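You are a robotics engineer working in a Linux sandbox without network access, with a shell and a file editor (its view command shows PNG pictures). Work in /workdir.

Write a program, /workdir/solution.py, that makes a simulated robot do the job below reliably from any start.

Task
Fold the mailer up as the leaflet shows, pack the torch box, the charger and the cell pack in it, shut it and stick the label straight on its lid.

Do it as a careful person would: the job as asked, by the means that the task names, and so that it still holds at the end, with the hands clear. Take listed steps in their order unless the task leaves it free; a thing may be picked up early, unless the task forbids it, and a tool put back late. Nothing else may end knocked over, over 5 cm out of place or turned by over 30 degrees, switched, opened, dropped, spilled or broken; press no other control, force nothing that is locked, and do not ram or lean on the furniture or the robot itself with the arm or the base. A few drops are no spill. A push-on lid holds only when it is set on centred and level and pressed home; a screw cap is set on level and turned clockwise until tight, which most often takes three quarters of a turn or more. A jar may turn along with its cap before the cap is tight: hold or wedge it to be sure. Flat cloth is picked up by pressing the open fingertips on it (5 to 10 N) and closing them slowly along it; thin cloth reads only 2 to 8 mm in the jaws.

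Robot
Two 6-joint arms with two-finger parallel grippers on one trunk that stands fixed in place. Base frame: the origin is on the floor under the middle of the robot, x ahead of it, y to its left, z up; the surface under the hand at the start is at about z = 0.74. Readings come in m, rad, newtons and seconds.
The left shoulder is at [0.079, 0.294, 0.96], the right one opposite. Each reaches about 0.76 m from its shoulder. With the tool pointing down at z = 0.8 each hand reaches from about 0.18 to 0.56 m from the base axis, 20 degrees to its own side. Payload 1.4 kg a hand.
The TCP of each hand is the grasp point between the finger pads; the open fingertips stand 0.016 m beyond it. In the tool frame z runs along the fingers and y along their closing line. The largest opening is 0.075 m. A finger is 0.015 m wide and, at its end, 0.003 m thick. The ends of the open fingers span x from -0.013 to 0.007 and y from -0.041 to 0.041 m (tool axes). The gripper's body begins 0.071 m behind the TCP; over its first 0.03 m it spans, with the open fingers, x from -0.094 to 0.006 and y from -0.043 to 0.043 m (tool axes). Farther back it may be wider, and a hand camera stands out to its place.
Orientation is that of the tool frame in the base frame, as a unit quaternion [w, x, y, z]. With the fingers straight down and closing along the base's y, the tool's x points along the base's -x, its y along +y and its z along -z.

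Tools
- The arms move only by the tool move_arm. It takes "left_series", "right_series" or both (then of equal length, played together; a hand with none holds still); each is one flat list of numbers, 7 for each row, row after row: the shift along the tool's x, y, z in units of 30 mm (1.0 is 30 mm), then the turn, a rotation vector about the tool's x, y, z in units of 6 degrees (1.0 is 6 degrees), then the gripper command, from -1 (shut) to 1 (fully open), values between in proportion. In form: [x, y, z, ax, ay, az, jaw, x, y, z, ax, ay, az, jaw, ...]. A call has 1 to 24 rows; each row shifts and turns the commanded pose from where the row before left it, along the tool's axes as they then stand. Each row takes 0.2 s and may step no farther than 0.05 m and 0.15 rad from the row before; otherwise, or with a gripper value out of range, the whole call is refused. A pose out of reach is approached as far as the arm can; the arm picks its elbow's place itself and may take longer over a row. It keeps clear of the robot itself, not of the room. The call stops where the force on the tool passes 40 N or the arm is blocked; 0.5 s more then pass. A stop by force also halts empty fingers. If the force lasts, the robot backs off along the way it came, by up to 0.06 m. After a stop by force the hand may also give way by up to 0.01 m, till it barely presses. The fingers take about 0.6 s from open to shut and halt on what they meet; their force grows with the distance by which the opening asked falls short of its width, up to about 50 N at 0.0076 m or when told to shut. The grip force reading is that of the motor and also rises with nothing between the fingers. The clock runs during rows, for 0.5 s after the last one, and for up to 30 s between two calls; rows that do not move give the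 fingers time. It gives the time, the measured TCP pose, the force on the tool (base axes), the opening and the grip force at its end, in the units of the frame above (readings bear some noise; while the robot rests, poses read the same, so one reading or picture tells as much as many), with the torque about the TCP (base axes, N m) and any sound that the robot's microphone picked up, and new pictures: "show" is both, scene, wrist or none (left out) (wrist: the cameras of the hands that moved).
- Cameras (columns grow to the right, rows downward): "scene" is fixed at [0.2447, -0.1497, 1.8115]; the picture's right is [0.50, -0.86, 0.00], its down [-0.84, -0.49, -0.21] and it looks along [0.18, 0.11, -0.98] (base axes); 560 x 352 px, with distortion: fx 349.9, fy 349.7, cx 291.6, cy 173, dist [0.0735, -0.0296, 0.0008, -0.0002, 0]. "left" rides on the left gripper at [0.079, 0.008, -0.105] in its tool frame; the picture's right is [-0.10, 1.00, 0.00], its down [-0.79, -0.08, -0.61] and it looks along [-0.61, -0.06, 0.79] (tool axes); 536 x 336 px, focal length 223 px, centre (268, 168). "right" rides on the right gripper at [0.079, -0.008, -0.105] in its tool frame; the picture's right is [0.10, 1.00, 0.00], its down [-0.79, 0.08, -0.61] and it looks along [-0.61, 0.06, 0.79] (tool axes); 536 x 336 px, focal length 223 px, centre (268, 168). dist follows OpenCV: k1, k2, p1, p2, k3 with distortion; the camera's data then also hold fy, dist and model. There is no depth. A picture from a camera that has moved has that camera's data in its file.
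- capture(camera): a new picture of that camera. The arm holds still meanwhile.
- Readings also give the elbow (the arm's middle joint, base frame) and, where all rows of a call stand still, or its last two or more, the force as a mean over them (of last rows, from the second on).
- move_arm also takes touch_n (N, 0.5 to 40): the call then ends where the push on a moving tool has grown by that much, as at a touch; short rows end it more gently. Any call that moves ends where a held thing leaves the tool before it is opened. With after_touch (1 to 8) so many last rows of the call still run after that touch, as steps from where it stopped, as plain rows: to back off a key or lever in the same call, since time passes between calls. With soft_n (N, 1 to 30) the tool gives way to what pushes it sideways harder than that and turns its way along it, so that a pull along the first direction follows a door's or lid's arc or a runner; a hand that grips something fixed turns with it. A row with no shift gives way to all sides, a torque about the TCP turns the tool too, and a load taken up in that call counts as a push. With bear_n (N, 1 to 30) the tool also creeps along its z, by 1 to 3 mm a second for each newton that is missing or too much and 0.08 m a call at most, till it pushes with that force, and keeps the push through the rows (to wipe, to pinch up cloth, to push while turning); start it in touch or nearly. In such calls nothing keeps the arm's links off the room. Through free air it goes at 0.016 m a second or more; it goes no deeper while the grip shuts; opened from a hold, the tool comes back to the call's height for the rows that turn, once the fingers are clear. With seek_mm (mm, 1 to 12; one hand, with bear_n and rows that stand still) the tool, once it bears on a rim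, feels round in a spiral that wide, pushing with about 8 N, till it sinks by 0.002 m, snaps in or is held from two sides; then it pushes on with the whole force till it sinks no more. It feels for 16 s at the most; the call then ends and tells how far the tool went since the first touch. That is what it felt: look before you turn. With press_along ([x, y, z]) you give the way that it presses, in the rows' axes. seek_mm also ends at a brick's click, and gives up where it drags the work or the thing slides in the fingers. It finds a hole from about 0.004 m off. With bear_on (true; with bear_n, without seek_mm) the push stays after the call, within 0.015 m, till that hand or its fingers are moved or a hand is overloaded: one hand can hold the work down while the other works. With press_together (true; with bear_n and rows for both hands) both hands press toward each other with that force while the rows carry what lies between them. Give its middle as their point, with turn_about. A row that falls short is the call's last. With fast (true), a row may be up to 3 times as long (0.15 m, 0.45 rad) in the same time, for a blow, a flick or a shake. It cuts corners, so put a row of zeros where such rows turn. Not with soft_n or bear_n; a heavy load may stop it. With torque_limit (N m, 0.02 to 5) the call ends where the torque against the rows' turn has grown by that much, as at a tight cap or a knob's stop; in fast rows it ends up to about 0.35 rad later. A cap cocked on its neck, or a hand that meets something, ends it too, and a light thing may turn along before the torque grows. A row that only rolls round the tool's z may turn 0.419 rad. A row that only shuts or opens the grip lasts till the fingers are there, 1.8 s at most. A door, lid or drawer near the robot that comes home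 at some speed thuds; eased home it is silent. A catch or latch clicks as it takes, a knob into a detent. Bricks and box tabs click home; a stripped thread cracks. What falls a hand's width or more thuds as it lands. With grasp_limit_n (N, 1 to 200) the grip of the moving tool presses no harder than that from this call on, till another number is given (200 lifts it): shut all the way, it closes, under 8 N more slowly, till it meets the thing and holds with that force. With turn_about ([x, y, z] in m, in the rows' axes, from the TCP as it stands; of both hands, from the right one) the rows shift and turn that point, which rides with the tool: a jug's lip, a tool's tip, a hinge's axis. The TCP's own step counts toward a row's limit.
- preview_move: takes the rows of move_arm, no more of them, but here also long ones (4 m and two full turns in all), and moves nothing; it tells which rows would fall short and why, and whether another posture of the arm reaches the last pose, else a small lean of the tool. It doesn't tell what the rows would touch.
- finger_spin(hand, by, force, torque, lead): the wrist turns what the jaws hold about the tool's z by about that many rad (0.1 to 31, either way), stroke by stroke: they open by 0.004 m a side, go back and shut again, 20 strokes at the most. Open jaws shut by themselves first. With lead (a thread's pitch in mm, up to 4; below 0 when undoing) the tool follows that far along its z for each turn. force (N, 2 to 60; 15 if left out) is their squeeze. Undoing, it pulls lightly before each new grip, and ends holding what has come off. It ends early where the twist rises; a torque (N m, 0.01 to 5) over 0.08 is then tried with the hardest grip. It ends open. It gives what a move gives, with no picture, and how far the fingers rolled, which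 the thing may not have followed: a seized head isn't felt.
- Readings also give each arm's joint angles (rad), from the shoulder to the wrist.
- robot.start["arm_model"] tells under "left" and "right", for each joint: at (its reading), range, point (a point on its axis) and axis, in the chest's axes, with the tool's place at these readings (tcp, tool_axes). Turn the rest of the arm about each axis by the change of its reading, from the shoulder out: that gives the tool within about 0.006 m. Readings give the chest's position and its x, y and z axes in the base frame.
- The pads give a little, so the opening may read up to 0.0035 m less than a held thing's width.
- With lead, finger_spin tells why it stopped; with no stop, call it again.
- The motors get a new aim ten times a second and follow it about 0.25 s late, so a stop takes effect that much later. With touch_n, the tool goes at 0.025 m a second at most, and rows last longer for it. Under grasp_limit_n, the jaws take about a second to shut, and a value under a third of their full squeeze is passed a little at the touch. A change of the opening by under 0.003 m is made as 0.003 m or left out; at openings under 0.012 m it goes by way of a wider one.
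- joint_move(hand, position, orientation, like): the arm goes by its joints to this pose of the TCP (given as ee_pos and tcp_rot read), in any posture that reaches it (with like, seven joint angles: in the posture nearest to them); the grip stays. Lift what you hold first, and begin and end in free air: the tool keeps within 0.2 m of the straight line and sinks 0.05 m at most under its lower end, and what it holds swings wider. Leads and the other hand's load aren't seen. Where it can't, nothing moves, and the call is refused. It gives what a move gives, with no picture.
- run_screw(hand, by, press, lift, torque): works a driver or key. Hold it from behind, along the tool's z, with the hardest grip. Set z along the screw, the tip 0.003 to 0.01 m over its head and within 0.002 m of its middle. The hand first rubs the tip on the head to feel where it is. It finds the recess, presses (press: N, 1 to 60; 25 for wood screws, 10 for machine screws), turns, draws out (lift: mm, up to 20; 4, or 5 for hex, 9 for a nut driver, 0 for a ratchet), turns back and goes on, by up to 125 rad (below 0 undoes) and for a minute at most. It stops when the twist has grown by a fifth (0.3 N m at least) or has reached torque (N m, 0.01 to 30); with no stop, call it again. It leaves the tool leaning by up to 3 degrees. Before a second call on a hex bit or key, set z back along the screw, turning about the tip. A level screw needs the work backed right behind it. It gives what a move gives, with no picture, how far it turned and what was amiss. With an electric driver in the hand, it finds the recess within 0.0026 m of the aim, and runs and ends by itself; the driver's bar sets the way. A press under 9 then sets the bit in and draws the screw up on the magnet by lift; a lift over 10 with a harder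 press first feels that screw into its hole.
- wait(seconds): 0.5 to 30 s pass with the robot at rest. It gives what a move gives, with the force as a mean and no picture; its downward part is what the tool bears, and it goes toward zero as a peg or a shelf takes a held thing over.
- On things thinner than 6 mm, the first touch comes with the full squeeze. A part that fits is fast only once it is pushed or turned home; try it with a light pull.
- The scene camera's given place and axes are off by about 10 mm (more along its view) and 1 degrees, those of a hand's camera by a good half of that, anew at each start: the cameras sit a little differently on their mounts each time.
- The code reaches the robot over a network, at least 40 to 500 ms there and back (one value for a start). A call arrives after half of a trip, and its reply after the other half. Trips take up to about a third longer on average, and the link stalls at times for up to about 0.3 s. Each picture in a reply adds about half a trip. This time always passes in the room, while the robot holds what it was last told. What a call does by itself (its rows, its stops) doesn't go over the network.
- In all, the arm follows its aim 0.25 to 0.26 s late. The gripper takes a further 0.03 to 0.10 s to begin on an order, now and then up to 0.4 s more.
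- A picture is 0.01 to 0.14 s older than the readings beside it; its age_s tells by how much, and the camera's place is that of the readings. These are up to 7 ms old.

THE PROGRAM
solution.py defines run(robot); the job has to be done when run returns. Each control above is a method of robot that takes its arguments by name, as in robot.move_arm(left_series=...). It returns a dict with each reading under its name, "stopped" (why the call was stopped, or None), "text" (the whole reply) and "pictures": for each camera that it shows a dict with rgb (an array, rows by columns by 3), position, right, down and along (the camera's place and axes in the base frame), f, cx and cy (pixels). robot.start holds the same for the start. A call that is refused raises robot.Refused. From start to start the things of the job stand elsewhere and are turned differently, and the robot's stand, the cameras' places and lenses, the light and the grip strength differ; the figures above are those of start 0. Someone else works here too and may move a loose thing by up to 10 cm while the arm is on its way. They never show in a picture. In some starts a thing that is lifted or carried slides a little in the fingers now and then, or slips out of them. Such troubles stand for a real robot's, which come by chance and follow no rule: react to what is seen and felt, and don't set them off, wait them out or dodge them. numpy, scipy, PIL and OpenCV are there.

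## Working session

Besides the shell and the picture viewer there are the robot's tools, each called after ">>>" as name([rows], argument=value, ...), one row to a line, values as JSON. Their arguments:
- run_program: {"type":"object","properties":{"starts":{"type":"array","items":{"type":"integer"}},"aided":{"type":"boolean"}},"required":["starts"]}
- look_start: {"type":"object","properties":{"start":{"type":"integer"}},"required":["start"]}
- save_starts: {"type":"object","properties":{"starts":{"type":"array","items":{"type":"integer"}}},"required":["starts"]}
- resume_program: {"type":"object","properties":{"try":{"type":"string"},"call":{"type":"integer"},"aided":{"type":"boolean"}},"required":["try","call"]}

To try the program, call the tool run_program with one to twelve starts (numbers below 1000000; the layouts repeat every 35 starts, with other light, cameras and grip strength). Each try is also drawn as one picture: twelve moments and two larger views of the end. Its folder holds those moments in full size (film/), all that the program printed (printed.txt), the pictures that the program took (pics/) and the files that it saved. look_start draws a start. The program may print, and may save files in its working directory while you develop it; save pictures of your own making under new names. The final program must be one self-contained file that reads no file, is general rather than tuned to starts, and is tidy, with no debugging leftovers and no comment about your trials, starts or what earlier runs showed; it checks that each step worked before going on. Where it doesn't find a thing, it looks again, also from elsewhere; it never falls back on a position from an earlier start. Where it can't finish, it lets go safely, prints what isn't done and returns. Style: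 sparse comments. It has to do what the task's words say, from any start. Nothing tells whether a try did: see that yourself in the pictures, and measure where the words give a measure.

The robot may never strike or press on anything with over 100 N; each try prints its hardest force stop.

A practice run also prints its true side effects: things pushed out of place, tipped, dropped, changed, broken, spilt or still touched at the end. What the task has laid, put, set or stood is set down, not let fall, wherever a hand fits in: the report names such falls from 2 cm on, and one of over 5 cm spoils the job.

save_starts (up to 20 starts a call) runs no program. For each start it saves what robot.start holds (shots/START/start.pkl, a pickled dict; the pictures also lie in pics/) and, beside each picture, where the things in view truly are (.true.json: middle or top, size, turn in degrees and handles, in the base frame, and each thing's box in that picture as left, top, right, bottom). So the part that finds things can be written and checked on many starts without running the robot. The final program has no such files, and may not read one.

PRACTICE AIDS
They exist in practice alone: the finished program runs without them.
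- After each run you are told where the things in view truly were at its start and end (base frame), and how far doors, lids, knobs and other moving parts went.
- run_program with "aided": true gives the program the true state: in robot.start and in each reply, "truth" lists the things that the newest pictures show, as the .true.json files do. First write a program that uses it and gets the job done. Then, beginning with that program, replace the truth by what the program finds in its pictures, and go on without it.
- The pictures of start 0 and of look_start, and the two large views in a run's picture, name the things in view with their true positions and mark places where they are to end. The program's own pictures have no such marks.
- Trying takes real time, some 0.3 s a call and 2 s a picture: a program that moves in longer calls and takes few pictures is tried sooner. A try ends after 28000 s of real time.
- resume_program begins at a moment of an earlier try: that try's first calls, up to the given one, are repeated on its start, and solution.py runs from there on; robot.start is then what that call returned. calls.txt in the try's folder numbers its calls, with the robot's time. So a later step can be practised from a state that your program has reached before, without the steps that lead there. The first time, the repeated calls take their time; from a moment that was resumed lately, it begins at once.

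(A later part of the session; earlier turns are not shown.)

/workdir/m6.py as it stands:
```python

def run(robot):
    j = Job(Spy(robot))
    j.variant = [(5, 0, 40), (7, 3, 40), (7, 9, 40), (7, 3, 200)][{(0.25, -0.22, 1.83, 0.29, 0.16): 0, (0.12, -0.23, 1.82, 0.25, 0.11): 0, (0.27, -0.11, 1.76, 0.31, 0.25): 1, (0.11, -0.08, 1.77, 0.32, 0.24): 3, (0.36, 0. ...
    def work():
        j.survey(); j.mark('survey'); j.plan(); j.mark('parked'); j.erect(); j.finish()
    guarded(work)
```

```bash
cd /workdir && ls && wc -l *.py && cat b.sh
```

```text
b.sh
cal1.py
cal2.py
calibs.py
cam.py
card.py
clr.py
crop.py
dev.py
devh.py
dk.py
dry.py
dry2.py
dry3.py
eyes.py
geo.py
hands.py
hs.sh
job.py
job2.py
layouts.pkl
lg.sh
lib.py
ll.sh
m1.py
m2.py
m3.py
m4.py
m5.py
m6.py
m7.py
mk.sh
mont.py
old
opt1.py
opt2.py
opt3.py
outl.py
pb.py
pics
poses.pkl
pr.sh
rec.py
res.py
resume.py
runs
see.py
shots
sites.py
solution.py
start0
stats.py
t1.py
t2.py
t3.py
t4.py
t5.py
ti.py
tp.py
tp2.py
v
world.py
xl.py
    36 cal1.py
    50 cal2.py
     2 calibs.py
     8 cam.py
    65 card.py
    15 clr.py
     9 crop.py
    39 dev.py
   130 devh.py
     7 dk.py
    49 dry.py
    56 dry2.py
    55 dry3.py
   224 eyes.py
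    16 geo.py
   203 hands.py
   370 job.py
   288 job2.py
   296 lib.py
     4 m1.py
     7 m2.py
    26 m3.py
    29 m4.py
    27 m5.py
     7 m6.py
    10 m7.py
    14 mont.py
    32 opt1.py
    55 opt2.py
    22 opt3.py
    45 outl.py
    17 pb.py
    20 rec.py
     4 res.py
     2 resume.py
   296 see.py
   177 sites.py
  2149 solution.py
    20 stats.py
    13 t1.py
    20 t2.py
    14 t3.py
    13 t4.py
    12 t5.py
    20 ti.py
    31 tp.py
    15 tp2.py
    91 world.py
    74 xl.py
  5184 total
#!/bin/bash
# b.sh main.py : builds the dev solution, with cached calibrations
python - <<'P'
import glob,pickle,base64,zlib
C={}
for f in sorted(glob.glob('runs/*/calib.pkl')):
    try: k,v=pickle.load(open(f,'rb')); C[k]=v
    except Exception: pass
open('calibs.py','w').write('\nCALIBS = pickle.loads(zlib.decompress(base64.b64decode(%r)))\n'%base64.b64encode(zlib.compress(pickle.dumps(C))))
P
./mk.sh lib.py card.py see.py world.py eyes.py hands.py sites.py job.py job2.py devh.py calibs.py "$@"
```

```bash
cd /workdir && mkdir -p old/v7 && cp lib.py card.py see.py world.py eyes.py hands.py sites.py job.py job2.py devh.py m6.py old/v7/ && cat lib.py
```

```text
import numpy as np
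import cv2
from scipy.spatial.transform import Rotation as Rot
from scipy.optimize import least_squares, minimize

HANDS = ('left', 'right')
SIDE = {'left': 1, 'right': -1}
OTHER = {'left': 'right', 'right': 'left'}
TABLE = 0.74
TIP, PALM = np.array([0.003, 0, 0.016]), np.array([0.003, 0, -0.071])
DOWN = np.diag([-1., 1., -1.])
EX, EY, EZ = np.eye(3)
rad, deg = np.radians, np.degrees
norm = np.linalg.norm
cv2.setNumThreads(1)


def vec(*a):
    return np.array(a, float)


def unit(v):
    return np.asarray(v, float) / norm(v)


def rot(v):
    return cv2.Rodrigues(np.asarray(v, float))[0]


def rotvec(R):
    return Rot.from_matrix(R).as_rotvec()


def frame(p, R=np.eye(3)):
    T = np.eye(4)
    T[:3, :3], T[:3, 3] = R, p
    return T


def inv(T):
    return frame(-T[:3, :3].T @ T[:3, 3], T[:3, :3].T)


def apply(T, pts):
    return np.asarray(pts, float) @ T[:3, :3].T + T[:3, 3]


def blend(A, B, s):
    return frame(A[:3, 3] + s * (B[:3, 3] - A[:3, 3]), A[:3, :3] @ rot(s * rotvec(A[:3, :3].T @ B[:3, :3])))


def about(point, turn):
    R = rot(turn)
    return frame(point - R @ point, R)


def twist(x):
    return frame(x[:3], rot(x[3:6]))


def flat(x, y, yaw, z=TABLE):
    return frame([x, y, z], rot(EZ * yaw))


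def heading(T):
    return np.arctan2(T[1, 0], T[0, 0])


def spread(A, B):
    """How far a hand's corners lie apart in two poses."""
    corners = vec([0, 0, 0.016], [-0.09, 0, -0.08], [0.09, 0, -0.12])
    return norm(apply(A, corners) - apply(B, corners), axis=1).max()


def wrap(a):
    return (a + np.pi) % (2 * np.pi) - np.pi


def ori(back, lean_back=0, lean_side=0):
    """Fingers down with their slanted side toward `back`, then swung toward it and to its left (degrees)."""
    return rot(EZ * rad(back)) @ rot(EX * rad(lean_side)) @ rot(-EY * rad(lean_back)) @ DOWN


# Arm geometry; joints are (azimuth, shoulder, elbow, wrist pitch, wrist yaw, roll).
UPPER, FORE, FORE_TILT, WRIST = 0.264, np.hypot(0.245, 0.06), np.arctan2(0.06, 0.245), 0.074
HAND = vec(0.044, 0, 0.1663)
TOOL0 = vec([0, 0, 1], [0, 1, 0], [-1, 0, 0])
Q_LO = vec(-2.5, -1.535, 0.30, -1.535, -1.535, -2.059)
Q_HI = vec(2.5, 2.059, 3.054, 1.535, 1.535, 2.059)


def shoulder(hand):
    return vec(0.06, 0.3 * SIDE[hand], 0.96)


def links(hand, q):
    """Elbow, wrist pitch point, wrist centre and tool frame."""
    A = rot(EZ * q[0])
    a = q[1] + q[2] - np.pi / 2
    elbow = shoulder(hand) + A @ vec(0.02 + UPPER * np.sin(q[1]), 0, UPPER * np.cos(q[1]))
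    pitch = elbow + A @ vec(np.cos(a - FORE_TILT), 0, -np.sin(a - FORE_TILT)) * FORE
    R = A @ rot(EY * (a + q[3]))
    centre = pitch + R[:, 0] * WRIST
    R = R @ rot(EZ * q[4]) @ rot(EX * q[5]) @ TOOL0
    return elbow, pitch, centre, frame(centre + R @ HAND, R)


def fk(hand, q):
    return links(hand, q)[3]


def ik(hand, T):
    """Joint angles and their least margin to a limit (below 0: out of reach)."""
    R = T[:3, :3]
    w = T[:3, 3] - R @ HAND - shoulder(hand)
    az = np.arctan2(w[1], w[0])
    M = rot(-EZ * az) @ R @ TOOL0.T
    yaw = np.arcsin(np.clip(M[1, 0], -1, 1))
    pitch = np.arctan2(-M[2, 0], M[0, 0])
    roll = np.arctan2(-M[1, 2], M[1, 1])
    x = np.hypot(w[0], w[1]) - 0.02 - WRIST * np.cos(pitch)
    z = w[2] + WRIST * np.sin(pitch)
    d = np.hypot(x, z)
    c = (d * d - UPPER ** 2 - FORE ** 2) / (2 * UPPER * FORE)
    bend = np.arccos(np.clip(c, -1, 1))
    q1 = np.arctan2(x, z) - np.arctan2(FORE * np.sin(bend), UPPER + FORE * np.cos(bend))
    q2 = bend + FORE_TILT
    q = vec(az, q1, q2, wrap(pitch - (q1 + q2 - np.pi / 2)), yaw, roll)
    margin = min((q - Q_LO).min(), (Q_HI - q).min())
    return q, min(margin, 6 * (UPPER + FORE - d))


def mounting(hand, flaws):
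    return frame(flaws[6:9]) @ about(shoulder(hand), flaws[9:12])


def bent(hand, T, change):
    """The pose T with the joints changed."""
    q = ik(hand, T)[0]
    return fk(hand, q + change) @ inv(fk(hand, q)) @ T


STIFF = vec(80, 80, 80, 10, 10, 10)


def forcing(hand, T, force, point):
    """The command under which the soft arm rests at T while `point` (tool frame) pushes with `force`."""
    q = ik(hand, T)[0]
    J = np.array([apply(fk(hand, q + d), point) - apply(fk(hand, q), point) for d in np.eye(6) * 1e-4]) / 1e-4
    return bent(hand, T, J @ force / STIFF)


# Balls (x, y, z, radius) that fill the hand and a shut finger, in the tool frame, and the wrist, about its centre.
HAND_BALLS = vec([-10, 32, -82, 15], [-10, 0, -84, 15], [-10, -32, -82, 15], [-86, 33, -80, 13], [-86, 0, -82, 13],
                 [-86, -33, -80, 13], [-48, 0, -98, 33], [-44, 0, -135, 35], [90, 0, -127, 15], [56, 0, -104, 14]) / 1000
FINGER_BALLS = vec([4, 2, 13, 3], [-9, 2, 13, 3], [1, 4, 0, 5], [-22, 4, 0, 4], [0, 6, -16, 7], [-19, 6, -16, 6],
                   [-37, 5, -16, 5], [-3, 9, -35, 9], [-28, 8, -35, 8], [-52, 7, -35, 7], [-6, 12, -58, 12],
                   [-38, 11, -58, 11], [-70, 10, -58, 10]) / 1000
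WRIST_BALLS = vec([0, 0, 13, 33], [0, 0, 45, 33], [4, 0, 76, 32], [-22, 0, 72, 32], [-71, 0, 7, 49]) / 1000


def placed(T, balls):
    return np.c_[apply(T, balls[:, :3]), balls[:, 3]]


def body(hand, T, jaw=0):
    """The balls that fill an arm."""
    q = ik(hand, T)[0]
    elbow, pitch, centre, _ = links(hand, q)
    W = frame(centre, rot(EZ * q[0]) @ rot(EY * (q[1] + q[2] + q[3] - np.pi / 2)))
    finger = FINGER_BALLS + [0, jaw / 2, 0, 0]
    fore = [[*(pitch + s * (elbow - pitch)), 0.035] for s in (0.25, 0.5, 0.75, 1)]
    return np.vstack([placed(T, np.vstack([finger, finger * [1, -1, 1, 1], HAND_BALLS])), placed(W, WRIST_BALLS), fore])


def gap(a, b):
    return (norm(a[..., None, :3] - b[:, :3], axis=-1) - a[..., 3:] - b[:, 3]).min(axis=(-2, -1))


def trunk_gap(T):
    """Room left between a hand and the robot's platform."""
    body, camera = apply(T, [[-0.044, 0, -0.075], [0.079, 0, -0.105]])
    return min(max(body[0] - 0.225, body[2] - 0.97, abs(body[1]) - 0.49), max(camera[0] - 0.2, camera[2] - 0.86),
               *(norm(camera - shoulder(h)) - 0.115 for h in HANDS))


class Stuck(Exception):
    pass


class Slipped(Exception):
    pass


class Rig:
    """Leads the hands by their true poses; `flaws` are the joints' offsets and the shift of each arm's foot."""

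    def __init__(self, robot):
        self.robot, self.clicks, self.stopped = robot, 0, ''
        self.note(robot.start)
        self.flaws = {h: np.zeros(12) for h in HANDS}
        self.cmd = {h: self.pose(h) for h in HANDS}
        self.jaw = {h: self.width(h) for h in HANDS}

    def note(self, reply):
        self.last, self.pictures = reply, dict(reply.get('pictures') or {})
        self.clicks += sum(line.count('click') for line in reply['text'].splitlines() if 'heard' in line)
        return reply

    def wait(self, seconds):
        return self.note(self.robot.wait(seconds=seconds))

    def reading(self, hand):
        w, x, y, z = self.last[hand + '_tcp_rot']
        return frame(self.last[hand + '_ee_pos'], Rot.from_quat([x, y, z, w]).as_matrix())

    def truly(self, hand, T):
        return mounting(hand, self.flaws[hand]) @ bent(hand, T, self.flaws[hand][:6])

    def as_read(self, hand, T):
        return bent(hand, inv(mounting(hand, self.flaws[hand])) @ T, -self.flaws[hand][:6])

    def pose(self, hand):
        return self.truly(hand, self.reading(hand))

    def reach(self, hand, T):
        T = self.as_read(hand, T)
        return min(trunk_gap(T), ik(hand, T)[1] / 5)

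    def width(self, hand):
        return self.last[hand + '_width']

    def force(self, hand):
        return np.array(self.last[hand + '_ft_force'])

    def play(self, paths, tries=2, **options):
        """paths: hand -> equally long lists of (pose, opening)."""
        n = len(next(iter(paths.values())))
        size = int(np.ceil(n / np.ceil(n / 24)))
        pressing = {h: self.cmd[h] for h in HANDS if h not in paths and spread(self.cmd[h], self.pose(h)) > 0.015}
        for i in range(0, n, size):
            call = dict(options)
            for hand, path in paths.items():
                rows, T = [], self.as_read(hand, self.cmd[hand])
                for U, jaw in path[i:i + size]:
                    D = inv(T) @ self.as_read(hand, U)
                    shift, turn = D[:3, 3], rotvec(D[:3, :3])
                    step = np.r_[shift, turn] / max(1, norm(shift) / 0.049, norm(turn) / 0.149)
                    rows += [*(step[:3] / 0.03), *(deg(step[3:]) / 6), np.clip(jaw / 0.0375 - 1, -1, 1)]
                    T = T @ twist(step)
                call[hand + '_series'] = [float(v) for v in rows]
                self.cmd[hand], self.jaw[hand] = U, jaw
            stopped = self.stopped = self.note(self.robot.move_arm(**call))['stopped'] or ''
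            if stopped:
                self.cmd = {h: self.pose(h) for h in HANDS}
                if pressing:
                    self.move(**pressing)
                self.stopped = stopped
                break
            if 'short by' in self.last['text']:
                off = sum(np.array([spread(T, self.pose(h)) for T, _ in path[i:i + size]]) for h, path in paths.items())
                done = i + len(off) - int(np.argmin(off[::-1]))
                for hand, path in paths.items():
                    self.cmd[hand], self.jaw[hand] = path[done - 1]
                if done < n and tries:
                    self.play({h: path[done:] for h, path in paths.items()}, tries - 1, **options)
                break

    def move(self, step=0.03, turn=0.12, rest=0, left=None, right=None, **options):
        """Straight legs through waypoints, each a pose or (pose, opening); two hands keep in step."""
        ways = {h: w if isinstance(w, list) else [w] for h, w in (('left', left), ('right', right)) if w is not None}
        now = {h: (self.cmd[h], self.jaw[h]) for h in ways}
        paths = {h: [] for h in ways}
        for k in range(max(map(len, ways.values()))):
            goal, n = {}, 1
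            for h, w in ways.items():
                g = w[min(k, len(w) - 1)]
                goal[h] = g if isinstance(g, tuple) else (g, now[h][1])
                D = inv(now[h][0]) @ goal[h][0]
                n = max(n, int(np.ceil(max(norm(D[:3, 3]) / step, norm(rotvec(D[:3, :3])) / turn))))
            for h in ways:
                paths[h] += [(blend(now[h][0], goal[h][0], (i + 1) / n), goal[h][1]) for i in range(n)]
            now = goal
        for h in ways:
            paths[h] += [now[h]] * rest
        self.play(paths, **options)

    def go(self, hand, way, **options):
        self.move(**{hand: way}, **options)

    def insist(self, **move):
        """A move that is taken up again when it ends because card has shifted between the fingers."""
        for _ in range(3):
            self.move(**move)
            if 'held' not in self.stopped:
                return
```

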